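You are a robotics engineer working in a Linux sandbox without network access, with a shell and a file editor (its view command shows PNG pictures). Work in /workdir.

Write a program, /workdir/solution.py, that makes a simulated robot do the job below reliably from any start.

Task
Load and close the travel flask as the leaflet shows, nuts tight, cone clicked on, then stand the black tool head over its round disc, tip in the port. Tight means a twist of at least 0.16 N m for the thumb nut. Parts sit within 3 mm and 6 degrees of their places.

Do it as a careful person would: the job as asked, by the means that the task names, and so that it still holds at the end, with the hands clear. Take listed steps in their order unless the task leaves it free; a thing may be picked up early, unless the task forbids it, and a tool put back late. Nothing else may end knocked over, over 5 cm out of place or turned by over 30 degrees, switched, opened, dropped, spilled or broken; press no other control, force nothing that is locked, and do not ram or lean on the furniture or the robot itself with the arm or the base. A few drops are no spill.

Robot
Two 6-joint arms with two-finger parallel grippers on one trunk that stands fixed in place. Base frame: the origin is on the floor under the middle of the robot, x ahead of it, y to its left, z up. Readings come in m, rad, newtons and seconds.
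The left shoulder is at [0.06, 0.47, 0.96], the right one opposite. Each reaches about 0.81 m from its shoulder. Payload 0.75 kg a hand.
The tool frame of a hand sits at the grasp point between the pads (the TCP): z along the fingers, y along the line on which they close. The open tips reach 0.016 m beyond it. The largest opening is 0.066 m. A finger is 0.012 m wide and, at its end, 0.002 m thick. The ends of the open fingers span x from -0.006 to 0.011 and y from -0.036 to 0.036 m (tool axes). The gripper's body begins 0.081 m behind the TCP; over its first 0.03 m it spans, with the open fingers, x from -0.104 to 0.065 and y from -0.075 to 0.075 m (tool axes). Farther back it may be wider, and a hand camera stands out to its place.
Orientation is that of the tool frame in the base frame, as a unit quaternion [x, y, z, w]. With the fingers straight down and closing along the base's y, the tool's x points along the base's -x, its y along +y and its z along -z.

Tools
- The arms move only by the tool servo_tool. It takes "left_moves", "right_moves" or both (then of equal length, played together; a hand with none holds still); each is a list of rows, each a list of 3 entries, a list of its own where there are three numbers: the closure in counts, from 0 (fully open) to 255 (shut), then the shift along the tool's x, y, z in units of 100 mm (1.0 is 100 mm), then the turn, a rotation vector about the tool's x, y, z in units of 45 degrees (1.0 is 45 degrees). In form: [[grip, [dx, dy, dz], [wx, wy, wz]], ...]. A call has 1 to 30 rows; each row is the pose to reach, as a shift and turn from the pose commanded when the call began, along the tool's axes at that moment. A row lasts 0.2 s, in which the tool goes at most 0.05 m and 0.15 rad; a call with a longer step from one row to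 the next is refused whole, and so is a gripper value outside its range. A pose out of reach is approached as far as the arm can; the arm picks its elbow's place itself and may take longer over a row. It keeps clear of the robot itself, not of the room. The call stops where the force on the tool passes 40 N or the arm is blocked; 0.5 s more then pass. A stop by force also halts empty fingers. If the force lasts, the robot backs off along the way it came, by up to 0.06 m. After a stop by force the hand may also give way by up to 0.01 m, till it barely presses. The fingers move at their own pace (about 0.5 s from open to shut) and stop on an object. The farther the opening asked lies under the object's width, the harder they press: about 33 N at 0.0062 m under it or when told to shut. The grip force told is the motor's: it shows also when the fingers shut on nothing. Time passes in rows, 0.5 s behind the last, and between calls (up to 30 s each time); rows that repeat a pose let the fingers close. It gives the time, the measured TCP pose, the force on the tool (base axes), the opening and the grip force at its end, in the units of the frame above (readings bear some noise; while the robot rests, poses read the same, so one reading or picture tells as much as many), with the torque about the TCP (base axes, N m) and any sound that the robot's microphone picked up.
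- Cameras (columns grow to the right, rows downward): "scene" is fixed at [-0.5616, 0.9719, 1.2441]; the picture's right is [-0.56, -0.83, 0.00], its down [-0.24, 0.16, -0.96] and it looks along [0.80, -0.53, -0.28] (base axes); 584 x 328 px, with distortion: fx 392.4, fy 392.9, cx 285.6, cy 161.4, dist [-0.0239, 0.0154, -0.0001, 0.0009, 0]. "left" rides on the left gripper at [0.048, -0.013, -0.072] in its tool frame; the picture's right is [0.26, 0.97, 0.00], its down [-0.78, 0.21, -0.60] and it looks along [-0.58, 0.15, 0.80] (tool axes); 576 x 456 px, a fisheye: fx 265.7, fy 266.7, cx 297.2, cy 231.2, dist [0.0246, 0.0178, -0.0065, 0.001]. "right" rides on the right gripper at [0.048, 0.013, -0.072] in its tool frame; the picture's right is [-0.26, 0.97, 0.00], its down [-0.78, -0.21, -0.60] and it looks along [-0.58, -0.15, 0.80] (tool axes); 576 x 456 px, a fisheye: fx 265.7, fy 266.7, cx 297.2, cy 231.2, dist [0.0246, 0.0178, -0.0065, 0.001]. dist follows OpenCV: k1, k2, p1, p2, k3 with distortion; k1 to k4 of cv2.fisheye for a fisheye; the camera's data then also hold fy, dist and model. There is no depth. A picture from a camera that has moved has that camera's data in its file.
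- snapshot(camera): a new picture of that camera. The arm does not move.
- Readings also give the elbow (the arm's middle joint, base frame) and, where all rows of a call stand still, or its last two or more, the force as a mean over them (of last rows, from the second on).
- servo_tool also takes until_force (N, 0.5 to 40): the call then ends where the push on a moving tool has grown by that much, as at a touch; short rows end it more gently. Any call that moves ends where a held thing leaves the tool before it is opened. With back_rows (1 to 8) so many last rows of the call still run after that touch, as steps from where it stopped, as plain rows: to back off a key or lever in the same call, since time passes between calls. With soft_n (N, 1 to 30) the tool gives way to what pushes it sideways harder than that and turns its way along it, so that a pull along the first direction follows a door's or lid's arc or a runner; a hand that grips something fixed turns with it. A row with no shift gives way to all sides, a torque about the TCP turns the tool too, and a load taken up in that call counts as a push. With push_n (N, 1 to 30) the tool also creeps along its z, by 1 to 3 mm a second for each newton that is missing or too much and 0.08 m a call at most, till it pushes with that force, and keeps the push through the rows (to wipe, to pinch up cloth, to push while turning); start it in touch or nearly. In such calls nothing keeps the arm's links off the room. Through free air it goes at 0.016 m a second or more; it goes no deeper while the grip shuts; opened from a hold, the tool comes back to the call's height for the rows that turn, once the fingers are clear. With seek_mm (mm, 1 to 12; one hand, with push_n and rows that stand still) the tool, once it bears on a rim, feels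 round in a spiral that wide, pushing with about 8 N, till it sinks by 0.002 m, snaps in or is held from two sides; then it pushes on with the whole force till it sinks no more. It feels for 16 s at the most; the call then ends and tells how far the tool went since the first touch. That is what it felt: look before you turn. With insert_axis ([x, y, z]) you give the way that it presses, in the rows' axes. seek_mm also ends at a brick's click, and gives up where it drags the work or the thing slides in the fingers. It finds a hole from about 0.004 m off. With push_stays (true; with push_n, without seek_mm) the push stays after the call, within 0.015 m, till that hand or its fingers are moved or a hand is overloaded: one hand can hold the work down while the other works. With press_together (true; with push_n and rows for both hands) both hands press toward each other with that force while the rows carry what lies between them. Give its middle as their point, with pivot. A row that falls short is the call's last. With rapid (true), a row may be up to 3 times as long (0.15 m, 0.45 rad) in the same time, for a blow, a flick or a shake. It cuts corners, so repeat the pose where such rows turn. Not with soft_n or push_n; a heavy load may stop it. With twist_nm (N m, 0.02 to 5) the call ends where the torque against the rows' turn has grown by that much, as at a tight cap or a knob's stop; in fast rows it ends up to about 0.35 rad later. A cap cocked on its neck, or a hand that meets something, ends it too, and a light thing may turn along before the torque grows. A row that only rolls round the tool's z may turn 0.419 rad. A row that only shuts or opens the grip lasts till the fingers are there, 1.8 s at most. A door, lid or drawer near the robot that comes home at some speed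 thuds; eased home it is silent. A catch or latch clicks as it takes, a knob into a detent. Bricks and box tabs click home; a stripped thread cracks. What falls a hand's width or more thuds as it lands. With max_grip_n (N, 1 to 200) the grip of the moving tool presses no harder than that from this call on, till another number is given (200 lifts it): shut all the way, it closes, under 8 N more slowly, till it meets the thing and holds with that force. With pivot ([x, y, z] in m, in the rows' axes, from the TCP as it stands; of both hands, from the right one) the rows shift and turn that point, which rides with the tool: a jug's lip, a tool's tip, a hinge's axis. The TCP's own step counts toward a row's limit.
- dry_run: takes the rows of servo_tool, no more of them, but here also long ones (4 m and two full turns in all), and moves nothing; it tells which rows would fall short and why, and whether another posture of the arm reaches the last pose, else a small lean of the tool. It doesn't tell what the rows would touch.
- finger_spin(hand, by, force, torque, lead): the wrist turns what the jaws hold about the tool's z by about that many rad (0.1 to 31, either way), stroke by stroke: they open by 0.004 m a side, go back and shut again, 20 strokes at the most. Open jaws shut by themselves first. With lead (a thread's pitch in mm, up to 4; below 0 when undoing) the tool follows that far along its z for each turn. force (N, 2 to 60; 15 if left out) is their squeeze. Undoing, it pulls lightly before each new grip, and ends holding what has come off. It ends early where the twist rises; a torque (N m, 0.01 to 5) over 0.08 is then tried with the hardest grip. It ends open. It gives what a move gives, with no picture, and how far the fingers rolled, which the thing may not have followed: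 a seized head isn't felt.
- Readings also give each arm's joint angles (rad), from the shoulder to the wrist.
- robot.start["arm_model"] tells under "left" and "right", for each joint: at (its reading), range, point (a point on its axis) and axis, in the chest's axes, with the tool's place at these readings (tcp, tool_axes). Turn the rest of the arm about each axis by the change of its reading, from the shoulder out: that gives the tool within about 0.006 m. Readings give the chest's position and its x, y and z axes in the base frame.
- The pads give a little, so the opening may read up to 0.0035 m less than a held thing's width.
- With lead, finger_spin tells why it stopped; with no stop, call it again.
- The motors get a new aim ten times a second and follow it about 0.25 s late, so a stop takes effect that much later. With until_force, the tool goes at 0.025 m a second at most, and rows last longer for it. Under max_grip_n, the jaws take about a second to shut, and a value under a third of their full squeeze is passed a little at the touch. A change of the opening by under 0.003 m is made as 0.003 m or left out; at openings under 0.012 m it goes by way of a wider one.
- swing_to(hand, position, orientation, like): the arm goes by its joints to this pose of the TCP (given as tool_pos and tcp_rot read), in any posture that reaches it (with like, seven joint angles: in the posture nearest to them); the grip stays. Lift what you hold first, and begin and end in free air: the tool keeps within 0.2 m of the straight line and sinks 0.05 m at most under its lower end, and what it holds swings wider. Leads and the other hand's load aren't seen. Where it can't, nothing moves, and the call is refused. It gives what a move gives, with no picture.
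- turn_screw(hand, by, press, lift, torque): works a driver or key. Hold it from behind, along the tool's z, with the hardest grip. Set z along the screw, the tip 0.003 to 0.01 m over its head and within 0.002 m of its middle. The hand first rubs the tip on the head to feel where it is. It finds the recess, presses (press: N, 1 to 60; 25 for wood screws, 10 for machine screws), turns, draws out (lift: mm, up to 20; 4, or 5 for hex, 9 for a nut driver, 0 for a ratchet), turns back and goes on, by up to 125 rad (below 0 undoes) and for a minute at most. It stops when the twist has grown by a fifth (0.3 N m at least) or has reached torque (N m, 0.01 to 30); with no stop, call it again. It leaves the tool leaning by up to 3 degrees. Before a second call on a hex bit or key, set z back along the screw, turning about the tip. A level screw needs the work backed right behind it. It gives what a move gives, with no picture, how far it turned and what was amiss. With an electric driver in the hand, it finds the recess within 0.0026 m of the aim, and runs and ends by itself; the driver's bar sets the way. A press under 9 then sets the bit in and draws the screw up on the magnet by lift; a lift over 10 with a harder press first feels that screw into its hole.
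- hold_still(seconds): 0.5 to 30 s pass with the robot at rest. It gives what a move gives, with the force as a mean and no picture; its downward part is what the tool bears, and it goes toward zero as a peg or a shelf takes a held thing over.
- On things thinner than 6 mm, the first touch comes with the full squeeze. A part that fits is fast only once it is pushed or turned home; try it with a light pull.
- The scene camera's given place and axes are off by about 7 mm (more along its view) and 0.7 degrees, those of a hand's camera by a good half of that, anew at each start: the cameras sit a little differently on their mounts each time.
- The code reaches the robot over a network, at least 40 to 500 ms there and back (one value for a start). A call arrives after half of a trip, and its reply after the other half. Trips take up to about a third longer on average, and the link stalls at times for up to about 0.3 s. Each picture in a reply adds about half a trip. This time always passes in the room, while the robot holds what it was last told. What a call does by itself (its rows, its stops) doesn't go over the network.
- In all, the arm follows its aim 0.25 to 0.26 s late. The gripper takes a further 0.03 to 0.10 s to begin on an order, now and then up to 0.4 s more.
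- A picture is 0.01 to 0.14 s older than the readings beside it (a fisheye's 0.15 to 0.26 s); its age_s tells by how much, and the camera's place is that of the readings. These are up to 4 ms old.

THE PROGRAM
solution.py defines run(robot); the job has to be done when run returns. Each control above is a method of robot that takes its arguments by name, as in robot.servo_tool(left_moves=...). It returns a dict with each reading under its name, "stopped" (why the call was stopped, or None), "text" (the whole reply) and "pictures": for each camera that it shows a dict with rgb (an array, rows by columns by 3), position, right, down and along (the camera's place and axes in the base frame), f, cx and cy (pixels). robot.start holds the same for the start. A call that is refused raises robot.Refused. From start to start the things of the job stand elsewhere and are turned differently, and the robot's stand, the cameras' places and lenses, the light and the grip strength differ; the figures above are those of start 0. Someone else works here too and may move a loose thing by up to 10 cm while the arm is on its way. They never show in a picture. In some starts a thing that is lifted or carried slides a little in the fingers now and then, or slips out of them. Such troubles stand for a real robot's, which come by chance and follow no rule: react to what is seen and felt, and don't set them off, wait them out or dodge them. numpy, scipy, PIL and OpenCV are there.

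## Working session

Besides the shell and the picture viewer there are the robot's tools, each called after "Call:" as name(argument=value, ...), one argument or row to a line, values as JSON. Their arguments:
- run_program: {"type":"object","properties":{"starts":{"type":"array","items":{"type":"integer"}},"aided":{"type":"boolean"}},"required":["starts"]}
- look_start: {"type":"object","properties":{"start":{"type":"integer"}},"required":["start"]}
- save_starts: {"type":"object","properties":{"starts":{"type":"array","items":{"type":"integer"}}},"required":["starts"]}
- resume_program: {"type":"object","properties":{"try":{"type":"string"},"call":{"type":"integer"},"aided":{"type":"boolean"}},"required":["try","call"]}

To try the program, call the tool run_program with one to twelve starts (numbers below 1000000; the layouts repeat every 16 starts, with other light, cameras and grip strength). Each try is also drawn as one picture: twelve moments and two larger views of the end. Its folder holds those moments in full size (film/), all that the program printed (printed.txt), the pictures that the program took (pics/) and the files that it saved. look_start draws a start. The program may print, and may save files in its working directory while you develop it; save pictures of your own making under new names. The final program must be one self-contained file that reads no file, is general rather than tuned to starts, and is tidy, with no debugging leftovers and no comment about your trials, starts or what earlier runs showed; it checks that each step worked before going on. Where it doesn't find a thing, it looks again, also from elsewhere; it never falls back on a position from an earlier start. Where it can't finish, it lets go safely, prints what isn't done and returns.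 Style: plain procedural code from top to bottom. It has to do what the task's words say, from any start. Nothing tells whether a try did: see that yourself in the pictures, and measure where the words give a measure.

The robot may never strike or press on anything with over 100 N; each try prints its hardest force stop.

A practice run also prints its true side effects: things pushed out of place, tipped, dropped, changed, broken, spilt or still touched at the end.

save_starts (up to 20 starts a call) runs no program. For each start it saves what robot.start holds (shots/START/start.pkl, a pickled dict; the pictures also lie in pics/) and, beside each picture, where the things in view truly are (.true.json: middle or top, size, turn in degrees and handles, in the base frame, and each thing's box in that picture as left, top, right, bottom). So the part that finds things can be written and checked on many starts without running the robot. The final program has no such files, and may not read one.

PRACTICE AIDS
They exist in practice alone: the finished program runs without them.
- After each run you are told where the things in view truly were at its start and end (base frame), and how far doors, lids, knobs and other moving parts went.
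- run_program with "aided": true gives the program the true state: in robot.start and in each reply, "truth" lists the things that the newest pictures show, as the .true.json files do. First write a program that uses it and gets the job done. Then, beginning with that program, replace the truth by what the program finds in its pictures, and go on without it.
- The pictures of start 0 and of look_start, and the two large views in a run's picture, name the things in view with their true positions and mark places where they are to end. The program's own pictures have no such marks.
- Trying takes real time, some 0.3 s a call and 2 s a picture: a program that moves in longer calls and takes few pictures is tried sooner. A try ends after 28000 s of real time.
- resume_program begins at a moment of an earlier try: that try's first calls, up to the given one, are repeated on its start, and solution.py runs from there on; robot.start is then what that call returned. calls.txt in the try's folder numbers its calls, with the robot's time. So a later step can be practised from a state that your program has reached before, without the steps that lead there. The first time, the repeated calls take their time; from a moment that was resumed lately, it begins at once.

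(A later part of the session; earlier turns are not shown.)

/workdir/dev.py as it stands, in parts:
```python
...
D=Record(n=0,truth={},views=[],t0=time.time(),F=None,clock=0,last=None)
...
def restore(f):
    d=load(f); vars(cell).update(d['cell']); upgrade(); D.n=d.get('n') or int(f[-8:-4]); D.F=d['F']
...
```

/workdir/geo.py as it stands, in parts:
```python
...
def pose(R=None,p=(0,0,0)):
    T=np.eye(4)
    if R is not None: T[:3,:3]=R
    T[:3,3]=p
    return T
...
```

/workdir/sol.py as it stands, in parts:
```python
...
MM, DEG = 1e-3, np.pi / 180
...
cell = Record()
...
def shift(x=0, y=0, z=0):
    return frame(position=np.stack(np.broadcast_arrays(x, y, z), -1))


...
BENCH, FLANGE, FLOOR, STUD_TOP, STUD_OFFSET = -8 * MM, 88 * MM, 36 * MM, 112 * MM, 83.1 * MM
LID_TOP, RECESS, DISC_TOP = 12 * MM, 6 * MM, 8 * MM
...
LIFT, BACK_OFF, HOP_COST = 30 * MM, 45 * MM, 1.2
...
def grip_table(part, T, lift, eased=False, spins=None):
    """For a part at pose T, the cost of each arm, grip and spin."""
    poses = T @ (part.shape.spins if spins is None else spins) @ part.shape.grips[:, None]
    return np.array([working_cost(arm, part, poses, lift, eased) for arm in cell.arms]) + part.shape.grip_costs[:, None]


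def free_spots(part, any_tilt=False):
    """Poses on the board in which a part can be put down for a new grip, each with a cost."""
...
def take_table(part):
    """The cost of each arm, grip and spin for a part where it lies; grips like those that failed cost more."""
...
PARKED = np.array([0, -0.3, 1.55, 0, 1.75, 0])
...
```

```bash
cd /workdir && cat p5.py
```

```text
"""ideal-execution plan check with the flask at other places: p5.py x y run..."""
import glob,sys
from dev import *
sol.note=lambda *a:None
fx,fy=map(float,sys.argv[1:3])
for d in sorted(sum([glob.glob(f'runs/{a}*') for a in sys.argv[3:]],[])):
    ck=sorted(glob.glob(d+'/ck/*.pkl'),key=lambda f:int(f.split('/')[-1][:-4]))[1]; restore(ck); o=[]
    for a in cell.arms: a.base=shift(*(D.F-[fx,fy,.808]))@a.base; a.q=PARKED
    lid,disc,teal,purple,orange,tool,cone,n1,n2=cell.parts
    def put_in(part,place,rise,depth,weight=2,grip_costs=0):
        goal=Record(on_flask=inverse(cell.flask)@place,rise=rise,depth=depth,weight=weight,stops=[],grip_costs=np.zeros((2,len(part.shape.grips)))+grip_costs); s=''
        for _ in range(8):
            hop=plan(part,goal)
            if hop is None:
                sh=part.shape; part.shape=sh.last_resort or sh; table=take_table(part); ok=sh is TOOL and np.isfinite(table.min())
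                if ok:
                    hop=new_hop(part,table,*np.unravel_index(table.argmin(),table.shape)[:2]); start=shift(z=11*MM)@part.pose@hop.grip
                    sw,pu=plan_drag(part,cell.arms[hop.side],start); part.pose=pu@part.pose; s+='d'
                part.shape=sh
                if ok: continue
                s+='?NOPLAN'; break
            s+='LR'[hop.side]
            if hop.last: break
            arm=cell.arms[hop.side]; part.arm=arm; part.in_hand=inverse(hop.grip); T=best_turn(part,hop.place,LIFT); part.arm=None
            part.pose=hop.place if T is None else T
            if part.shape is not TOOL and lean(part.pose)<50*DEG: part.pose=frame(tipped(part.pose,UP)[:3,:3],part.pose[:3,3]*[1,1,0])
            goal.stops.append(part.pose)
        else: s+='?LOOP'
        part.pose=place; part.seated=True; o.append(part.name[:4]+':'+s)
    def screw_down(nut,seat):
        nut.pose=seat
        try: s=plan_stroke(nut); o.append(f'[{s.arm.name[0]}{s.angle/DEG:.0f}/{180-lean(s.grip)/DEG:.0f}]')
        except Trouble: o.append('?NOSTROKE')
    def click_on(cone):
        poses=(cone.pose@shift(z=CONE.height)@ROUND[:,None]@turn(Y,np.pi+PITCHES)@shift(-PAD_MIDDLE,0,-FINGER_TIP)).reshape(-1,4,4)
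        if not np.isfinite(min(working_cost(a,cone,poses,shift(z=LIFT)).min() for a in cell.arms)): o.append('?NOPRESS')
    sol.put_in,sol.screw_down,sol.click_on=put_in,screw_down,click_on
    for name,step,*a in sol.steps()[2:]: step(*a)
    print(d[-3:],' '.join(o),flush=True)
```

```bash
cd /workdir && export OMP_NUM_THREADS=1 && ls runs | grep -E '^03[03]' | tr '\n' ' '; (timeout 500 python3 p5.py .515 .18 033_start144 033_start145 033_start146 033_start147 > o0.txt 2>&1 &) ; timeout 500 python3 p5.py .515 .13 033_start148 033_start150 033_start151 033_start152 033_start154 > o1.txt 2>&1; sleep 5; cat o0.txt o1.txt
```

```text
030_start80 030_start81 030_start82 030_start84 030_start85 030_start87 030_start88 030_start90 030_start92 030_start93 030_start94 030_start95 033_start144 033_start145 033_start146 033_start147 033_start148 033_start150 033_start151 033_start152 033_start154 033_start156 033_start158 033_start159 144 teal:RL purp:RL oran:RL lid:L firs:RL [l325/0] seco:RL [l115/16] disc:RL cone:L tool:?NOPLAN
145 teal:L purp:RL oran:RL lid:L firs:RL [l320/0] seco:L [l95/8] disc:L cone:L tool:?NOPLAN
146 teal:RL purp:RL oran:RL lid:L firs:RL [l325/0] seco:L [l115/16] disc:RL cone:L tool:?NOPLAN
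147 teal:RL purp:RL oran:RL lid:L firs:RL [l320/0] seco:L [l115/16] disc:RL cone:L tool:?NOPLAN
148 teal:RL purp:RL oran:RL lid:L firs:RL [l325/0] seco:R [l110/32] disc:RL cone:L tool:dRR
150 teal:RL purp:RL oran:RL lid:L firs:RL [l320/0] seco:R [l100/32] disc:RL cone:L tool:dRR
151 teal:RL purp:RL oran:RL lid:L firs:RL [l325/0] seco:L [l100/32] disc:R cone:L tool:dRR
152 teal:RL purp:RL oran:RL lid:L firs:RL [l320/0] seco:R [l110/32] disc:R cone:L tool:dRR
154 teal:RL purp:RL oran:RL lid:L firs:RL [l320/0] seco:L [l110/32] disc:?NOPLAN cone:L tool:ddRR
```

```bash
cd /workdir && cat src/f_plan.py
```

```text
# ---------------------------------------------------------------- planning

LIFT, BACK_OFF, HOP_COST = 30 * MM, 45 * MM, 1.2
ROUND = turn(Z, np.arange(24) * 15 * DEG)
MARGINS = np.r_[np.tile(np.repeat(np.interp(FINGER[:, 0], (-0.05, 0.01), (4 * MM, 0.8 * MM)), 6), 2),
                np.full(len(PALM), 4 * MM)]


def pinch(height, beyond, pitch, skew=0, middle=PAD_MIDDLE):
    """The hand's pose on a turned part, gripping across its axis at a height, the tips so far beyond it.

    With a positive pitch the hand leans so that its camera is raised. With a skew the fingers turn
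    the part as they close.
    """
    return shift(z=height) @ turn(Y, np.pi + pitch) @ turn(Z, skew) @ shift(-middle, 0, beyond - FINGER_TIP)


def pinch_over(height, lowest, pitch, **options):
    """The same, as deep as keeps the finger tips over the lowest height."""
    beyond = (height - lowest - 6.5 * MM * abs(np.sin(pitch))) / np.cos(pitch)
    return pinch(height, np.clip(beyond, 3 * MM, 11 * MM), pitch, **options)


def allow_grips(shape, width, room, grips, spins=ROUND):
    """Give a shape its grips, each a pose of the hand and a cost, and the turns that leave it alike."""
    shape.width, shape.opening, shape.spins = width * MM, min(width * MM + room * MM, FULL_OPENING), spins
    shape.grips, shape.grip_costs = (np.array(column) for column in zip(*grips))


def allow_last_resort(shape, width, room, grips, **traits):
    """Give a shape another way to be held, for when none of its usual grips can be reached."""
    shape.last_resort = Record(**{**vars(shape), **traits})
    allow_grips(shape.last_resort, width, room, grips, shape.spins)


PITCHES = np.array([-52, -46, -40, -32, -24, -16, -8, 0, 8, 16, 24, 31, 37]) * DEG
# Grips from the side or from below, for parts that have fallen over.
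SIDEWAYS = np.array([side * angle for angle in (64, 78, 92, 115, 140) for side in (-1, 1)]) * DEG
allow_grips(PUCK, 12.2, 14, [(pinch_over(37.5 * MM, 28 * MM, p), 0) for p in PITCHES]
            + [(pinch(37.5 * MM, 5 * MM, p), 1) for p in SIDEWAYS[:6]])
allow_grips(NUT, 24, 12, [(pinch_over(10.5 * MM, 4 * MM, p, middle=PAD_MIDDLE * (p != 0)), 0) for p in PITCHES]
            + [(pinch(10.5 * MM, 5 * MM if abs(p) < 2 else 1.5 * MM, p), 0.3) for p in SIDEWAYS])
allow_grips(DISC, 25.8, 14, [(pinch_over(16 * MM, 10.8 * MM, p), 0) for p in PITCHES])
allow_grips(CONE, 53.5, 13, [(pinch_over(8 * MM, 2.5 * MM, p), 0) for p in PITCHES]
            + [(pinch(2 * MM, 6 * MM, p), 1) for p in SIDEWAYS])
allow_grips(LID, 48.2, 16, [(turn(Z, a * side * DEG) @ shift(y=side * 72.6 * MM) @ pinch_over(5 * MM, MM, p * DEG), 0)
                            for side in (-1, 1) for a in (-32, -48, 148, 132) for p in (-15, 0, 15)], ROUND[:1])
# A puck that has fallen over in the flask is fished out by its body.
allow_last_resort(PUCK, 49.5, 9, [(pinch(8.5 * MM, 7 * MM, p * DEG), 0) for p in range(-165, 166, 15)])
# The tool head is carried near its centre of mass. Out of reach for that, it is first dragged by its thin tip.
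allow_grips(TOOL, 29.5, 11.5, [(pinch(z * MM, 9 * MM, side * p * DEG), ((130 - z) / 30) ** 2) for side in (-1, 1)
                               for z, p in ((112, 62), (117, 72), (122, 81), (124, 90), (124, 102), (124, 114))],
            turn(Z, np.arange(72) * 5 * DEG))
allow_last_resort(TOOL, 12, 9, [(pinch(z * MM, 4.5 * MM, side * p * DEG), 0) for side in (-1, 1)
                                for z, p in ((28, 97), (28, 109), (24, 120))], weight=1, balance=shift(z=28 * MM))


def room_at(points, without=()):
    """How far points are from the furniture and from all bodies but some parts."""
    low, high = points.reshape(-1, 3).min(0) - HALO / 2, points.reshape(-1, 3).max(0) + HALO / 2
    room = np.full(points.shape[:-1], HALO / 2)
    for corner, opposite in FURNITURE:
        if (corner < high).all() and (opposite > low).all():
            room = np.minimum(room, np.maximum(corner - points, points - opposite).max(-1))
    for shape, T in bodies(without):
        middle = (T @ shape.middle)[:3, 3]
        if length(middle - np.clip(middle, low, high)) < shape.size:
            room = np.minimum(room, distance(shape.hull or shape, T, points))
    return room


def clearance(arm, q, opening, without=(), load=None):
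    """How much room the arm has to spare in postures q; load are points of a carried thing."""
    tool = tool_pose(arm, q)
    hand = apply(tool, np.vstack([finger_points(opening).reshape(-1, 3), PALM]))
    elbow, wrist = ((arm.base @ nudge(arm.state[BASE]) @ T)[..., None, :3, 3] for T in links(q + arm.state[OFFSET])[:2])
    forearm = wrist + (elbow - wrist) * np.linspace(0, 0.8, 9)[:, None] - 22 * MM * UP
    palm = apply(forward(q), PALM) + arm.shoulder
    spare = np.min([(room_at(hand, without) - MARGINS).min(-1), room_at(forearm, without).min(-1) - 15 * MM,
                    np.maximum(palm[..., X] - PLATE_FRONT, palm[..., Z] - PLATE_TOP).min(-1) - 3 * MM], 0)
    return spare if load is None else np.minimum(spare, room_at(apply(tool, load), without).min(-1))


def posture_cost(arm, T, ease=0):
    """How awkward tool poses are: leaning, with a low camera, stretched or near a joint's end."""
    q = joints_for(arm, T)
    camera_height = unit(T[..., :3, :3] @ arm.mount[:3, 3])[..., 2]
    cost = (0.8 * (np.pi - lean(T)) ** 2 + 1.5 * ramp(camera_height, 0.75, -0.25) + 0.6 * ramp(q[..., 2], 0.85, 0.55)
            + 0.4 * ramp(q[..., 4], 0.7, 0.3) + 0.08 * q[..., 3] ** 2 + 0.015 * q[..., 5] ** 2
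            + 0.6 * ramp(abs(q[..., 5]), 2.6, 3))
    return np.where(in_reach(q, ease), cost + 2 * ~in_reach(q), np.inf), q


def working_cost(arm, part, T, lift=np.eye(4), eased=False):
    """The cost of taking or leaving a part with the hand at poses T; lift shifts the part clear of its place.

    Eased, the margins to the joints' ends and to other things may be used up.
    """
    ease, least = (0.05, -3.5 * MM) if eased else (0, 0)
    cost, q = posture_cost(arm, T, ease)
    cost[lean(T) < 95 * DEG] = np.inf
    aways = [joints_for(arm, away) for away in (lift @ T, T @ shift(z=-BACK_OFF))]
    for away in aways:
        within = in_reach(away, ease) | in_reach(away + 0.08 * ELBOW, ease)
        cost[~within | (abs(away - q).max(-1) > 0.7 + 3 * ease)] = np.inf
    spare = np.where(np.isfinite(cost), np.inf, -np.inf)
    for posture, allowance in zip([q, *aways], (0, 2 * MM, 2 * MM)):
        fine = spare > least
        if fine.any():
            spare[fine] = np.minimum(spare[fine], clearance(arm, posture[fine], part.shape.opening, [part]) + allowance)
    strain = (weight(q) + torques(q, forward(q)[..., :3, 3], -part.shape.weight * UP)) @ SHOULDER
    cost += 0.7 * np.clip(1 - spare / (5 * MM), 0, 2) ** 2 + 3 * ramp(strain, *SHOULDER_STRAIN)
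    return np.where((spare > least) & (strain < SHOULDER_STRAIN[1] + 4 * ease), cost, np.inf)


def ways_up(part, arm):
    """The ways to lift a part, the best first, each a list of shifts.

    They lead out of the flask, out from under its collar or, with the heavy tool head, first toward the shoulder.
    """
    skin = apply(inverse(cell.flask) @ part.pose, part.shape.skin)
    out, low, middle = length(skin[:, :2]).min(), skin[:, Z].min(), part.pose @ part.shape.balance
    beyond_board = min(middle[X, 3] - BOARD[1, X] - 30 * MM, 45 * MM)
    asides = [np.eye(4)]
    if low > FLOOR / 2:
        return [[shift(z=max(FLANGE + 10 * MM - low, LIFT))]]
    if out < FLASK.radius + 5 * MM:
        asides = [shift(*unit((middle - cell.flask)[:2, 3]) * (FLASK.radius + 8 * MM - out), 4 * MM)]
    elif part.shape is TOOL and beyond_board > 0:
        pull = unit((arm.base - middle)[:2, 3]) * beyond_board
        asides = [shift(*turn(Z, angle * DEG)[:2, :2] @ pull * share, 12 * MM)
                  for share in (1, 0.7, 0.4, 0) for angle in (0, 20, -20, 40, -40)]
    return [[aside, shift(z=LIFT) @ aside] for aside in asides]


def grip_table(part, T, lift, eased=False, spins=None):
    """For a part at pose T, the cost of each arm, grip and spin."""
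    poses = T @ (part.shape.spins if spins is None else spins) @ part.shape.grips[:, None]
    return np.array([working_cost(arm, part, poses, lift, eased) for arm in cell.arms]) + part.shape.grip_costs[:, None]


def free_spots(part, any_tilt=False):
    """Poses on the board in which a part can be put down for a new grip, each with a cost."""
    shape, leaning = part.shape, lean(part.pose) / DEG
    spots, tilts = [], [tilt for tilt in shape.rests if any_tilt or shape is TOOL or leaning > max(55, tilt - 15)]
    if shape is not TOOL:
        step = 30 * MM if tilts and not any_tilt else 15 * MM
        points = level_grid(BOARD[0] + 14 * MM, (BOARD[1, 0], 0.3 if shape is LID else 0), 0, step)
        spots = [frame(tipped(part.pose, UP)[:3, :3], point) for point in points.reshape(-1, 3)]
    for point in level_grid((-0.05, -0.29), (0.06, -0.15), 0, 0.045).reshape(-1, 3):
        axes = [(spin @ turn(Y, tilt * DEG))[:3, 2] for spin in ROUND[::3] for tilt in tilts]
        spots += [resting(shape, frame(tipped(part.pose, axis)[:3, :3]), point) for axis in axes]
    others, rated = bodies([part]) + PEGS, []
    for T in spots:
        skin = apply(T, shape.skin)
        beside_flask = length(skin[:, :2] - cell.flask[:2, 3]).min() - FLASK.radius - 3 * MM
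        room = min(beside_flask, *(distance(*body, skin).min() for body in others))
        edge = min((skin[:, :2] - BOARD[0]).min(), (BOARD[1] - skin[:, :2]).min())
        if room > 7 * MM and edge > (-0.5 * shape.radius if shape.radius > 20 * MM and lean(T) < DEG else 0):
            rated.append((T, 0.6 * ramp(room, 22 * MM, 5 * MM) + 0.3 * ramp(edge, 10 * MM, -10 * MM)))
    return rated


def take_table(part):
    """The cost of each arm, grip and spin for a part where it lies; grips like those that failed cost more."""
    lift, poses = ways_up(part, cell.arms[0])[-1][-1], part.pose @ part.shape.spins @ part.shape.grips[:, None]
    table = grip_table(part, part.pose, lift, eased=part.shape is LID)
    if not np.isfinite(table.min()) and part.shape is not TOOL:
        table = grip_table(part, part.pose, lift, eased=True)
    for side, T, penalty in part.failed_grips:
        unlike = length(gap(T, poses.reshape(-1, 4, 4)) * [30, 30, 30, 1, 1, 1])
        table[side] += penalty * ramp(unlike, 0.8, 0).reshape(poses.shape[:2])
    return table


def new_hop(part, table, side, kind, **more):
    """A grip of some kind for an arm, at its best spin in a table of costs."""
    spin = part.shape.spins[table[side, kind].argmin()]
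    return Record(side=side, kind=kind, grip=spin @ part.shape.grips[kind], **more)


def plan(part, goal):
    """The next hop of the cheapest way to a goal: arm, hand pose, and where the part goes.

    Each hop that has been made raises the cost of another, and more so of one to the same spot.
    """
    take, end, hop_cost = take_table(part), cell.flask @ goal.on_flask, HOP_COST * (1 + len(goal.stops) ** 2 / 4)
    put = grip_table(part, end, shift(z=goal.rise)).min(-1) * goal.weight + goal.grip_costs
    ways = [(take.min(-1) + put, end)]
    if np.isfinite(take.min()) and ways[0][0].min() > take.min() + put.min() + hop_cost:
        spots, spins = free_spots(part), part.shape.spins[::len(part.shape.spins) // 25 + 1]
        tables = np.array([grip_table(part, T, shift(z=LIFT), spins=spins).min(-1) + cost
                           + sum(length((T - stop)[:3, 2:] @ [0.03, 1]) < 10 * MM for stop in goal.stops)
                           for T, cost in spots]).reshape((-1,) + put.shape)
        onward = np.minimum(put, (tables + (tables + put).min((1, 2), keepdims=True)).min(0, initial=np.inf) + hop_cost)
        ways += [(take.min(-1) + table + (table + onward).min() + hop_cost, T) for table, (T, _) in zip(tables, spots)]
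    costs, place = min(ways, key=lambda way: way[0].min())
    if not np.isfinite(costs.min()):
        return None
    note("cost", part, f"{costs.min():.2f}")
    return new_hop(part, take, *np.unravel_index(costs.argmin(), costs.shape), place=place, last=place is end)


def plan_drag(tool, arm, hand):
    """How to bring the tool head nearest to an arm that holds up its tip: a swing about its head, and then a pull."""
    head = shift(*apply(tool.pose, [[0, 0, 152 * MM]])[0])
    level = tipped(frame(tool.pose[:3, :3]), tool.pose[:3, Z] * [1, 1, 0.2])
    skin = apply(shift(z=2 * MM) @ head @ level @ shift(z=-152 * MM), TOOL.skin)
    best = np.inf, np.eye(4), np.eye(4)
    for swung in head @ turn(Z, np.arange(-45, 46, 7.5) * DEG) @ inverse(head):
        for pull in np.arange(10) * 10 * MM:
            pulled = swung @ shift(*-pull * tool.pose[:2, Z])
            ahead = apply(swung @ shift(*-(pull + 8 * MM) * tool.pose[:2, Z]), skin)
            if (room_at(ahead, [tool]).min() < 1 * MM
                    or abs(joints_for(arm, pulled @ hand) - joints_for(arm, hand)).max() > np.pi
                    or np.isinf(working_cost(arm, tool, (pulled @ hand)[None], eased=True)[0])):
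                break
            far = length((pulled @ tool.pose @ TOOL.balance - arm.base)[:2, 3])
            best = min(best, (far, swung, pulled), key=lambda option: option[0])
    note("drag", tool, f"{best[0]:.3f} {gap(np.eye(4), best[1])[5] / DEG:.0f} to {(best[2] @ tool.pose @ TOOL.balance)[:3, 3] * 1000}")
    return best[1:]
```

```bash
cd /workdir && cat src/i_handling.py
```

```text
# ---------------------------------------------------------------- taking and placing

def squeeze(arm):
    arm.grip = 255
    play(arm, np.array([arm.aim] * 4))


def drop_from_hand(arm):
    """Note that a hand no longer holds its part."""
    part = arm.part
    part.pose, part.arm, arm.part = pose_of(part), None, None


def measure_in_hand(arm):
    """Look at the held part, and keep how it sits between the fingers, where it may have slid or swung down."""
    part = arm.part
    views, tool = [prospect(look(arm), part)], tool_pose(arm)
    shifts, turns = np.array(part.shape.play)
    found = fit_part(part, views, tool @ part.gripped, shifts, turns)
    swings = np.zeros(3) if believable(found) else np.r_[np.zeros(8), np.arange(-100, 101, 10) * DEG]
    pads = shift(PAD_MIDDLE, 0, 8 * MM)
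    slid = best_fit(part, views, tool @ pads @ turn(Y, swings) @ inverse(pads) @ part.gripped,
                    3 * shifts + [0, 0, 1.5 * len(swings) ** 0.5], 2.5 * turns)
    note("in hand", part, found)
    likely = ((slid.pose - found.pose) @ part.shape.balance)[Z, 3] < -1 * MM or found.support < 0.45
    if likely and slid.score > found.score + 0.12 and slid.support > max(found.support + 0.05, 0.4):
        found, part.gripped = slid, inverse(tool) @ slid.pose
        note("SLID", part, found)
    if found.support > 0.4:
        part.in_hand = inverse(tool) @ found.pose


def retreat(arm):
    """Draw a hand back along its fingers, or more steeply if something is in the way."""
    tool = tool_pose(arm)
    ways = [[shift(*BACK_OFF * unit(steep * UP - tool[:3, Z])) @ tool] for steep in (0, 0.5, 1.5, 10)]
    note("route" * (roomiest(arm, ways) is not ways[0]), None, "steep retreat")
    glide(arm, *roomiest(arm, ways), pace=FAST / 2)


def still_suits(part, hop, planned):
    """Whether a grip that was planned for one pose of a part also serves for the pose now known."""
    change = length(gap(planned, part.pose) * [1, 1, 1, 0.04, 0.04, 0])
    return change < 7 * MM or change < 20 * MM and np.isfinite(
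        working_cost(cell.arms[hop.side], part, (part.pose @ hop.grip)[None])[0])


def reach_for(part, hop):
    """Bring the open fingers round a part, looking on the way. Tells whether all went as planned."""
    arm, planned = cell.arms[hop.side], part.pose
    set_opening(arm, part.shape.opening)
    travel(arm, part.pose @ hop.grip @ shift(z=-BACK_OFF))
    for away in (14 * MM, 0):
        view = look(arm)
        seen = refit(part, [view])
        if not seen:
            search(part, [view])
        if not seen or not still_suits(part, hop, planned):
            part.failed_grips.append((hop.side, planned @ hop.grip, 0.5))
            return False
        if away and others_moved(view, part):
            return False
        glide(arm, part.pose @ hop.grip @ shift(z=-away))
    steer(arm, part.pose @ hop.grip, 1.3 * MM, tries=2)
    return True


def grasp(part, hop):
    """Grip a part as planned. Tells whether the fingers have it."""
    arm = cell.arms[hop.side]
    if not reach_for(part, hop):
        return False
    miss = gap(part.pose @ hop.grip, tool_pose(arm))
    note("grip", part, miss)
    if length(miss[:3]) < 4.5 * MM:
        squeeze(arm)
        if holds(arm, part.shape):
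            return True
    part.failed_grips.append((hop.side, part.pose @ hop.grip, 2))
    set_opening(arm, part.shape.opening)
    retreat(arm)
    return False


def take(part, hop):
    """Grip a part as planned and lift it. Tells whether the hand has it."""
    if not grasp(part, hop):
        return False
    arm = cell.arms[hop.side]
    start, ways = tool_pose(arm), ways_up(part, arm)
    part.in_hand = inverse(start) @ part.pose
    part.in_hand[Y, 3] = inverse(hop.grip)[Y, 3]
    if part.shape is not LID:
        part.in_hand = tipped(part.in_hand, unit(part.in_hand[:3, Z] * [1, 0, 1]))
        part.in_hand = part.in_hand @ turn(Z, np.arctan2(-part.in_hand[Y, X], part.in_hand[Y, Y]))
    part.gripped, part.arm, arm.part = part.in_hand, arm, part
    way = roomiest(arm, [[step @ start for step in way] for way in ways])
    glide(arm, *way)
    note("risen", part, f"{(tool_pose(arm) - start)[Z, 3] * 1000:.0f} of {(way[-1] - start)[:3, 3] * 1000}")
    if (way[-1] - tool_pose(arm))[Z, 3] > 18 * MM:
        glide(arm, shift(z=(start - tool_pose(arm))[Z, 3]) @ tool_pose(arm))
        part.failed_grips.append((hop.side, start, 2))
        let_go(arm)
        return False
    measure_in_hand(arm)
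    return True


def drag(tool, hop):
    """Drag the tool head by its gripped tip, while its heavy end stays on the bench."""
    arm = cell.arms[hop.side]
    start = shift(z=11 * MM) @ tool_pose(arm)
    swung, pulled = plan_drag(tool, arm, start)
    glide(arm, start, between(start, swung @ start, 0.5), swung @ start, pulled @ start)
    dragged = tool_pose(arm) @ inverse(start) @ tool.pose
    heading = turn(Z, np.arctan2(*dragged[1::-1, Z]) - np.arctan2(*tool.pose[1::-1, Z]))
    tool.pose = resting(TOOL, heading @ frame(tool.pose[:3, :3]), (dragged @ TOOL.middle)[:2, 3])
    glide(arm, tool.pose @ hop.grip, pace=CREEP)
    set_opening(arm, tool.shape.opening)
    retreat(arm)


def best_turn(part, T, rise):
    """The turn of pose T in which the hand can best leave the part that it holds; None if there is none."""
    poses = T @ part.shape.spins
    cost = working_cost(part.arm, part, poses @ inverse(part.in_hand), shift(z=rise), eased=True)
    return poses[cost.argmin()] if np.isfinite(cost.min()) else None


def hover(part, place, height):
    """Bring a held part over its place, looking and correcting till it hangs there."""
    arm = part.arm
    for _ in range(3):
        glide(arm, shift(z=height) @ place @ inverse(part.in_hand))
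        measure_in_hand(arm)
        miss = (pose_of(part) - place)[:2, 3]
        note("hover", part, miss)
        if length(miss) < 1 * MM:
            break


def let_go(arm):
    shape = arm.part.shape
    drop_from_hand(arm)
    set_opening(arm, shape.opening)
    retreat(arm)


def height_over(part, place):
    return pose_of(part)[2, 3] - place[2, 3]


def sink(part, place):
    """Lower a held part into its place, a little at a time, till it is there or meets something."""
    start = height_over(part, place)
    for height in np.linspace(start, -1.5 * MM, int(abs(start) / (12 * MM)) + 2)[1:]:
        glide(part.arm, shift(z=height) @ place @ inverse(part.in_hand), pace=CREEP)
        if height_over(part, place) > height + 4 * MM:
            break
    note("sunk", part, gap(place, pose_of(part)))
    note("force", part, part.arm.force / 1000)


def feel_for_hole(arm):
    play(arm, np.array([arm.aim] * 3), push_n=6, seek_mm=4, insert_axis=(-tool_pose(arm)[Z, :3]).tolist())


def insert(part, place, depth):
    """Lower a held part into a seat that is so deep. Gives the seat's pose, or None if the part does not go in."""
    arm, on_flask = part.arm, inverse(cell.flask) @ place
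    for attempt in range(6):
        hover(part, place, depth + 3 * MM)
        sink(part, place)
        if height_over(part, place) > 2.5 * MM and attempt % 2 and part.shape is not TOOL:
            feel_for_hole(arm)
            note("sought", part, gap(place, pose_of(part)))
        if height_over(part, place) < (2.5 * MM if attempt < 2 else min(0.6 * depth, 5 * MM)):
            return place
        if attempt % 2:
            glide(arm, shift(z=depth + 15 * MM) @ place @ inverse(part.in_hand))
            cell.flask_still = False
            cell.flask_still = fit_flask(look(arm), 10)
            place = cell.flask @ on_flask
            if not cell.flask_still:
                break
    return None


def lies_at(part, T, place):
    """Whether a part seen at pose T lies in its place; if so, that is kept as its pose."""
    off = gap(place @ part.shape.middle, T @ part.shape.middle)
    fine = length(off[:3]) < 3 * MM and length(off[3:5]) < 6 * DEG
    if fine:
        part.pose = frame(place[:3, :3], (*(T @ part.shape.middle)[:2, 3], place[Z, 3]))
    return fine


def sits_in(part, place, view):
    """Whether a picture shows a part in its place."""
    found = fit_part(part, [prospect(view, part)], place, 1.5, (2, 2, 0.1))
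    note("refit", part, found)
    return found.support > 0.4 and found.filled > 0.25 and lies_at(part, found.pose, place)


def carry(part, T, rise):
    """Take a held part to above a pose, turned to suit the hand. Gives that turn; None if the grip allows none."""
    for _ in range(3):
        place, before = best_turn(part, T, rise), part.in_hand
        if place is None:
            return None
        travel(part.arm, shift(z=rise) @ place @ inverse(before))
        measure_in_hand(part.arm)
        if length(gap(before, part.in_hand) * [1, 1, 1, 0.06, 0.06, 0]) < 12 * MM:
            return place
    return None


def set_down(part, wished):
    """Put a held part down on the board, as near to a wished pose as is free."""
    arm, tried = part.arm, []
    for _ in range(5):
        spots = sorted(free_spots(part, any_tilt=True), key=lambda spot: (
            spot[1] + length(gap(wished, spot[0]) * [30, 30, 0, 3, 3, 0]) + 2 * max(lean(spot[0]) - lean(wished), 0)))
        spot = next((T for T, _ in spots if all(length((T - other)[:2, 3]) > 20 * MM for other in tried)
                     and best_turn(part, T, LIFT) is not None), None)
        if spot is None:
            break
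        place = carry(part, spot, LIFT)
        if place is None or others_moved(arm.view, part):
            continue
        glide(arm, shift(z=5 * MM) @ place @ inverse(part.in_hand))
        sink(part, place)
        if height_over(part, place) < 5 * MM:
            return let_go(arm)
        tried.append(spot)
        glide(arm, shift(z=LIFT) @ tool_pose(arm))
        measure_in_hand(arm)
    raise Trouble(f"there is no room to put the {part.name} down")


def dislodge(part):
    """Move a part that no usual grip reaches: the tool head by its tip, a puck by its body.

    Tells whether there is any such grip.
    """
    shape = part.shape
    part.shape = shape.last_resort or shape
    try:
        table = take_table(part)
        if part.shape is shape or not np.isfinite(table.min()):
            return False
        hop = new_hop(part, table, *np.unravel_index(table.argmin(), table.shape)[:2])
        note("plan dislodge", part, f"{hop.side} {table.min():.2f}")
        if shape is TOOL and grasp(part, hop):
            drag(part, hop)
        if shape is PUCK and take(part, hop):
            set_down(part, shift(0, -0.2) @ turn(Y, 45 * DEG))
        return True
    finally:
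        part.shape = shape


def fetch(part, goal):
    """Bring a part to above its goal, setting it down between grips if need be. Gives the turn of the goal to use."""
    second_looks = []
    for _ in range(16):
        hop = plan(part, goal)
        if hop is None:
            if not dislodge(part):
                look_again(part, second_looks)
            continue
        note("plan", part, f"{hop.side} last {hop.last} to {hop.place[:3, 3] * 1000} {lean(hop.place) / DEG:.0f} lean {180 - lean(part.pose @ hop.grip) / DEG:.0f}")
        if not take(part, hop):
            continue
        if hop.last:
            place = carry(part, cell.flask @ goal.on_flask, goal.rise)
            if place is not None:
                return place
            goal.grip_costs[hop.side, hop.kind] += 2
        set_down(part, part.pose if hop.last else hop.place)
        goal.stops.append(part.pose)
    raise Trouble(f"the {part.name} could not be gripped")
```

```bash
cd /workdir && cat src/k_job.py src/j_nuts.py
```

```text
# ---------------------------------------------------------------- the job

PARTS = [("lid", LID, "white"), ("disc", DISC, "white"), ("teal puck", PUCK, "teal"), ("purple puck", PUCK, "purple"),
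         ("orange puck", PUCK, "orange"), ("tool head", TOOL, "black"), ("cone", CONE, "black"),
         ("first nut", NUT, "brass"), ("second nut", NUT, "brass")]


def set_up(robot):
    cell.robot, cell.flask, cell.flask_still, cell.sounds = robot, np.eye(4), True, []
    cell.arms = [new_arm("left", 1), new_arm("right", -1)]
    cell.parts = [Record(name=name, shape=shape, colour=colour, pose=None, arm=None, seat=None, seated=False,
                         failed_grips=[]) for name, shape, colour in PARTS]
    take_readings(robot.start)
    for arm in cell.arms:
        lose_aim(arm)


def recover(part):
    """Get the hand out of the way after a part has slipped from it, and find the part."""
    arm = part.arm
    drop_from_hand(arm)
    set_opening(arm, part.shape.opening)
    retreat(arm)
    search(part, [look(arm)])


def try_to_put_in(part, goal):
    """Fetch a part, lower it into its place and let go. Tells whether a picture then shows it there."""
    if not cell.flask_still:
        follow_flask()
    place = fetch(part, goal)
    arm, place = part.arm, insert(part, place, goal.depth)
    if place is None:
        set_down(part, part.pose)
        cell.flask_still = False
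        return False
    let_go(arm)
    if sits_in(part, place, look(arm)):
        return True
    search(part, [arm.view])
    return lies_at(part, part.pose, place)


def put_in(part, place, rise, depth, weight=2, grip_costs=0):
    """Bring a part to a place on the flask, into a seat that is so deep, lowering it from a height of rise.

    weight tells how much an easy pose of the hand counts there, grip_costs which grips are less welcome.
    """
    goal = Record(on_flask=inverse(cell.flask) @ place, rise=rise, depth=depth, weight=weight, stops=[],
                  grip_costs=np.zeros((len(cell.arms), len(part.shape.grips))) + grip_costs)
    for _ in range(8):
        try:
            part.seated = try_to_put_in(part, goal)
        except Lost as slip:
            print(f"Looking again, since {slip}.")
            recover(part)
            part.seated = lies_at(part, part.pose, cell.flask @ goal.on_flask)
        if part.seated:
            return
    raise Trouble(f"the {part.name} does not go into its place")


def load_puck(puck):
    put_in(puck, cell.flask @ puck.seat, 62 * MM, 8 * MM)


def lay_lid(lid):
    put_in(lid, cell.flask @ shift(z=FLANGE), 40 * MM, 26 * MM)


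def fasten_nut(nut, side):
    stud = shift(0, side * STUD_OFFSET, STUD_TOP)
    put_in(nut, cell.flask @ stud @ shift(z=-6 * MM), 26 * MM, 6 * MM, 4, 3 * (lean(NUT.grips) < 179 * DEG))
    screw_down(nut, shift(0, side * STUD_OFFSET, FLANGE + LID_TOP + 0.7 * MM))


def lay_disc(disc, lid):
    put_in(disc, lid.pose @ shift(z=RECESS), 35 * MM, LID_TOP - RECESS)


def fasten_cone(cone, disc):
    cell.sounds.clear()
    put_in(cone, disc.pose @ shift(z=DISC_TOP + 1 * MM), 30 * MM, 11 * MM)
    click_on(cone)


def stand_tool(tool, cone):
    put_in(tool, cone.pose @ shift(z=CONE.height - 46 * MM), 75 * MM, 51 * MM, 1, 2 * TOOL.grip_costs)


def steps():
    lid, disc, teal, purple, orange, tool, cone, first_nut, second_nut = cell.parts
    return [("find the flask", find_flask), ("find the parts", survey),
            ("load the teal puck", load_puck, teal), ("load the purple puck", load_puck, purple),
            ("load the orange puck", load_puck, orange), ("lay the lid on", lay_lid, lid),
            ("tighten the first nut", fasten_nut, first_nut, 1),
            ("tighten the second nut", fasten_nut, second_nut, -1),
            ("lay the disc in", lay_disc, disc, lid), ("click the cone on", fasten_cone, cone, disc),
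            ("stand the tool head in the port", stand_tool, tool, cone)]


def lay_down(part):
    """Lower a held part straight down till it meets something, and let go."""
    drops = np.arange(400) * MM
    room = room_at(apply(shift(z=-drops) @ pose_of(part), part.shape.skin), [part]).min(1)
    glide(part.arm, shift(z=-drops[np.argmax(room < 1 * MM)]) @ tool_pose(part.arm))
    let_go(part.arm)


def clear_hand(arm):
    """Put down what a hand still holds, and take the hand away from the work."""
    with suppress(*MISHAPS):
        if arm.part:
            set_down(arm.part, arm.part.pose)
    with suppress(*MISHAPS):
        if arm.part:
            lay_down(arm.part)
    with suppress(*MISHAPS):
        if arm.part:
            drop_from_hand(arm)
        if arm.grip == 255:
            set_opening(arm, arm.opening + 12 * MM)
        park(arm)


def run(robot):
    set_up(robot)
    to_do = steps()
    try:
        while to_do:
            _, step, *arguments = to_do[0]
            step(*arguments)
            to_do.pop(0)
    except MISHAPS as mishap:
        print(f"Stopped: {mishap}. Not done: {', '.join(name for name, *_ in to_do)}.")
    for arm in sorted(cell.arms, key=lambda arm: arm.parked):
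        clear_hand(arm)
# ---------------------------------------------------------------- screwing and pressing

# The twist that shows a nut to have reached the lid, and those asked of it in turn to call it tight.
SEATED_TWIST, TIGHT_TWISTS = 0.1, (0.18, 0.18, 0.17, 0.16, 0.16)
# So far a nut is sure to run free on its thread, and so far it is turned at most.
FREE_RUN, LONGEST_RUN = 5.6 * 2 * np.pi, 9 * 2 * np.pi


def plan_stroke(nut):
    """The best clockwise stroke round a nut: arm, the hand's pose on the nut at its start, and its angle."""
    step, best = 5 * DEG, None
    for arm in cell.arms:
        for pitch, grip in zip(PITCHES, NUT.grips):
            grips = turn(Z, -step * np.arange(144)) @ grip
            fine = np.isfinite(working_cost(arm, nut, nut.pose @ grips))
            fine[1:] &= abs(np.diff(joints_for(arm, nut.pose @ grips), axis=0)).max(1) < 3 * step
            edges = np.flatnonzero(np.diff(np.r_[0, fine, 0]))
            for first, end in edges.reshape(-1, 2):
                angle = min((end - first - 4) * step, (325 if pitch == 0 else 115) * DEG)
                worth = angle / (0.25 + abs(pitch)) - 0.1 * (pitch < 0)
                if angle > 30 * DEG and (best is None or worth > best.worth):
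                    best = Record(arm=arm, grip=grips[first + 2], angle=angle, upright=pitch == 0, worth=worth)
    if best is None:
        raise Trouble(f"no hand can turn the {nut.name}")
    return best


def twist(nut, stroke, angle, **options):
    """Turn the hand clockwise about a nut, all in one call. Tells whether the robot stopped it."""
    arm = stroke.arm
    if stroke.upright:
        return roll(arm, angle, max(angle / 27, 0.02), **options)
    tool = tool_pose(arm)
    axis = shift(*apply(tool, apply(inverse(tool) @ nut.pose, [[0, 0, 10 * MM]]) * [1, 0, 1])[0])
    way = axis @ turn(Z, np.linspace(0, -angle, 20)[1:]) @ inverse(axis) @ tool
    return move(arm, joints_for(arm, way), max(angle / 20, 0.02) / 9, **options)


def follow_nut(nut, view):
    """Fit a nut on its stud, and let the flask's known place follow it."""
    views = [prospect(view, nut)]
    found = fit_part(nut, views, nut.pose, (2.5, 2.5, 2), 0.05)
    if not believable(found):
        found = best_fit(nut, views, [nut.pose] * 10, (5, 5, 2), 0.05)
    note("refit", nut, found)
    if found.support > 0.3 and found.colour > 0.3:
        slide_flask(shift(*(found.pose - nut.pose)[:2, 3]))


def grip_nut(nut, stroke, look_first):
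    """Open the fingers, go back to the start of the stroke and grip the nut again. Tells whether they have it."""
    arm = stroke.arm
    set_opening(arm, NUT.opening + 6 * MM)
    start = nut.pose @ stroke.grip
    if stroke.upright:
        roll(arm, joints_for(arm, start)[5] - arm.q[5], 0.38)
    else:
        turned = np.arctan2(*start[1::-1, Y]) - np.arctan2(*tool_pose(arm)[1::-1, Y])
        way = turn(Z, np.linspace(0.2 - (turned + 0.2) % (2 * np.pi), 0, 20)[1:])
        move(arm, joints_for(arm, nut.pose @ way @ stroke.grip))
    if look_first:
        follow_nut(nut, look(arm))
    steer(arm, nut.pose @ stroke.grip, 1.2 * MM, tries=2)
    squeeze(arm)
    return holds(arm, NUT)


def wring(nut, stroke):
    """Twist a seated nut as hard as the fingers can: from a few new grips, each till they slip on it."""
    for _ in range(3):
        if grip_nut(nut, stroke, True):
            twist(nut, stroke, 0.3)
            note("twisted", nut, False)


def make_strokes(nut, stroke):
    """Turn a nut stroke by stroke, the last ones slowly. Tells whether the wrist felt it tight."""
    tests = list(TIGHT_TWISTS)
    for count in range(int(LONGEST_RUN / min(stroke.angle, 120 * DEG))):
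        if not grip_nut(nut, stroke, stroke.upright or count % 3 == 0):
            return False
        angle = min(stroke.angle, max(FREE_RUN - nut.turned, 150 * DEG))
        stopped = twist(nut, stroke, angle, twist_nm=SEATED_TWIST)
        note("twisted", nut, stopped)
        if stopped and nut.turned > FREE_RUN / 2:
            tight = grip_nut(nut, stroke, True) and twist(nut, stroke, 0.5, twist_nm=tests.pop(0))
            note("twisted", nut, tight)
            if tight or not tests:
                wring(nut, stroke)
                return tight
        else:
            nut.turned += angle
        if nut.turned > LONGEST_RUN:
            break
    return False


def screw_down(nut, seat):
    """Screw a nut that sits on its stud down to a seat, given in the flask's frame, till it is tight."""
    nut.turned = 0
    for _ in range(4):
        nut.pose = shift(*(cell.flask @ seat)[:3, 3])
        stroke = plan_stroke(nut)
        note("stroke", nut, f"{stroke.arm.name} {stroke.angle / DEG:.0f} lean {180 - lean(stroke.grip) / DEG:.0f}")
        set_opening(stroke.arm, NUT.opening + 6 * MM)
        travel(stroke.arm, nut.pose @ stroke.grip @ shift(z=-BACK_OFF))
        follow_nut(nut, look(stroke.arm))
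        glide(stroke.arm, nut.pose @ stroke.grip)
        cell.flask_still = False
        tight = make_strokes(nut, stroke)
        set_opening(stroke.arm, NUT.opening + 6 * MM)
        follow_nut(nut, look(stroke.arm))
        down = sits_in(nut, nut.pose, stroke.arm.view)
        retreat(stroke.arm)
        nut.pose = cell.flask @ seat
        follow_flask()
        if tight and down:
            return
    raise Trouble(f"the {nut.name} does not get tight")


def press(arm, force):
    """Push straight down with the finger tips, with about so many newtons, and ease off again."""
    tips = (forward(arm.q) @ shift(PAD_MIDDLE, 0, FINGER_TIP))[:3, 3]
    push, sagged = SAG * torques(arm.q, tips, -force * UP), sag(arm, arm.q)
    rest = arm.q - sagged
    lead = push + slack(sagged - push) * np.clip(push / 0.002, -1, 1)
    play(arm, rest + lead * np.minimum(np.arange(1, 19) / 15, 1)[:, None])
    note("pressed", None, f"{arm.force} {tool_pose(arm)[:3, 3] * 1000}")
    play(arm, np.linspace(arm.aim, rest, 6))


def click_on(cone):
    """Press on the cone's top with the finger tips, ever harder, till it is heard to snap home."""
    poses = (cone.pose @ shift(z=CONE.height) @ ROUND[:, None] @ turn(Y, np.pi + PITCHES)
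             @ shift(-PAD_MIDDLE, 0, -FINGER_TIP)).reshape(-1, 4, 4)
    costs = np.array([working_cost(arm, cone, poses, shift(z=LIFT)) for arm in cell.arms])
    if not np.isfinite(costs.min()):
        raise Trouble("no hand can press on the cone")
    side, best = np.unravel_index(costs.argmin(), costs.shape)
    arm, T, snapped = cell.arms[side], poses[best], False
    set_opening(arm, 25 * MM)
    travel(arm, shift(z=LIFT) @ T)
    for force in (28, 34, 40, 46):
        look(arm)
        glide(arm, shift(z=5 * MM) @ T)
        steer(arm, shift(z=5 * MM) @ T, 1.5 * MM, tries=2)
        glide(arm, T, pace=CREEP)
        press(arm, force)
        glide(arm, shift(z=15 * MM) @ T)
        snapped = any(word in sound for sound in cell.sounds for word in ("snap", "click"))
        if snapped:
            break
    retreat(arm)
    if not snapped:
        raise Trouble("the cone does not click on")
```

```bash
cd /workdir && export OMP_NUM_THREADS=1 && cat > p6.py <<'EOF'
"""why the disc has no plan with the flask at another place: p6.py x y run"""
import glob,sys
from dev import *
sol.note=lambda *a:None
fx,fy=map(float,sys.argv[1:3])
for d in sorted(sum([glob.glob(f'runs/{a}*') for a in sys.argv[3:]],[])):
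    ck=sorted(glob.glob(d+'/ck/*.pkl'),key=lambda f:int(f.split('/')[-1][:-4]))[1]; restore(ck)
    for a in cell.arms: a.base=shift(*(D.F-[fx,fy,.808]))@a.base; a.q=PARKED
    lid,disc,teal,purple,orange,tool,cone,n1,n2=cell.parts
    for p in (teal,purple,orange): p.pose=cell.flask@p.seat; p.seated=True
    lid.pose=cell.flask@shift(z=FLANGE); lid.seated=True
    for n,s in ((n1,1),(n2,-1)): n.pose=cell.flask@shift(0,s*STUD_OFFSET,FLANGE+LID_TOP); n.seated=True
    end=lid.pose@shift(z=RECESS)
    print(d,'disc',disc.pose[:3,3].round(3),'cone',cone.pose[:3,3].round(3))
    take=take_table(disc); print('take',take.min(-1).round(1))
    for eased in (False,True):
        print('put',eased,grip_table(disc,end,shift(z=35*MM),eased).min(-1).round(1))
    sp=free_spots(disc); print(len(sp),'spots')
    for eased in (False,True):
        tb=np.array([grip_table(disc,T,shift(z=LIFT),eased).min(-1) for T,c in sp])
        both=np.isfinite(tb.min(-1)).all(-1)
        print(eased,'reach L',np.isfinite(tb[:,0].min(-1)).sum(),'R',np.isfinite(tb[:,1].min(-1)).sum(),'both',both.sum())
EOF
timeout 500 python3 p6.py .515 .13 033_start144 033_start154 033_start148
```

```text
runs/033_start144 disc [ 0.  -0.2  0. ] cone [-0.1 -0.2  0. ]
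take [[inf inf inf inf inf inf inf inf inf inf inf inf inf]
 [1.8 1.5 1.2 0.8 0.5 inf inf inf inf inf 0.3 0.3 0.4]]
put False [[1.8 1.5 1.2 0.8 0.5 0.2 0.  inf 0.1 0.1 0.2 0.3 0.4]
 [inf inf inf inf inf inf inf inf inf inf inf inf inf]]
put True [[1.8 1.5 1.2 0.8 0.5 0.2 0.  inf 0.1 0.1 0.2 0.3 0.4]
 [inf inf inf inf inf inf inf inf inf inf inf inf inf]]
71 spots
False reach L 0 R 71 both 0
True reach L 5 R 71 both 5
runs/033_start148 disc [ 0.  -0.2  0. ] cone [-0.1 -0.1  0. ]
take [[inf inf inf inf inf inf inf inf inf inf inf inf inf]
 [1.8 1.5 1.2 0.8 0.5 inf inf inf inf inf 0.3 0.3 0.4]]
put False [[1.8 1.5 1.2 0.8 0.5 0.2 0.  inf 0.1 0.1 0.2 0.3 0.4]
 [inf inf inf inf inf inf inf inf inf inf inf inf inf]]
put True [[1.8 1.5 1.2 0.8 0.5 0.2 0.  inf 0.1 0.1 0.2 0.3 0.4]
 [inf inf inf inf inf inf inf inf inf inf inf inf inf]]
76 spots
False reach L 5 R 76 both 5
True reach L 10 R 76 both 10
runs/033_start154 disc [ 0.  -0.2  0. ] cone [-0.1 -0.2  0. ]
take [[inf inf inf inf inf inf inf inf inf inf inf inf inf]
 [1.8 1.5 1.2 0.8 0.5 0.3 inf inf inf 0.3 0.2 0.3 0.4]]
put False [[1.8 1.5 1.2 0.8 0.5 0.2 0.  inf 0.1 0.1 0.2 0.3 0.4]
 [inf inf inf inf inf inf inf inf inf inf inf inf inf]]
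put True [[1.8 1.5 1.2 0.8 0.5 0.2 0.  0.4 0.1 0.1 0.2 0.3 0.4]
 [inf inf inf inf inf inf inf inf inf inf inf inf inf]]
71 spots
False reach L 0 R 71 both 0
True reach L 5 R 71 both 5
```

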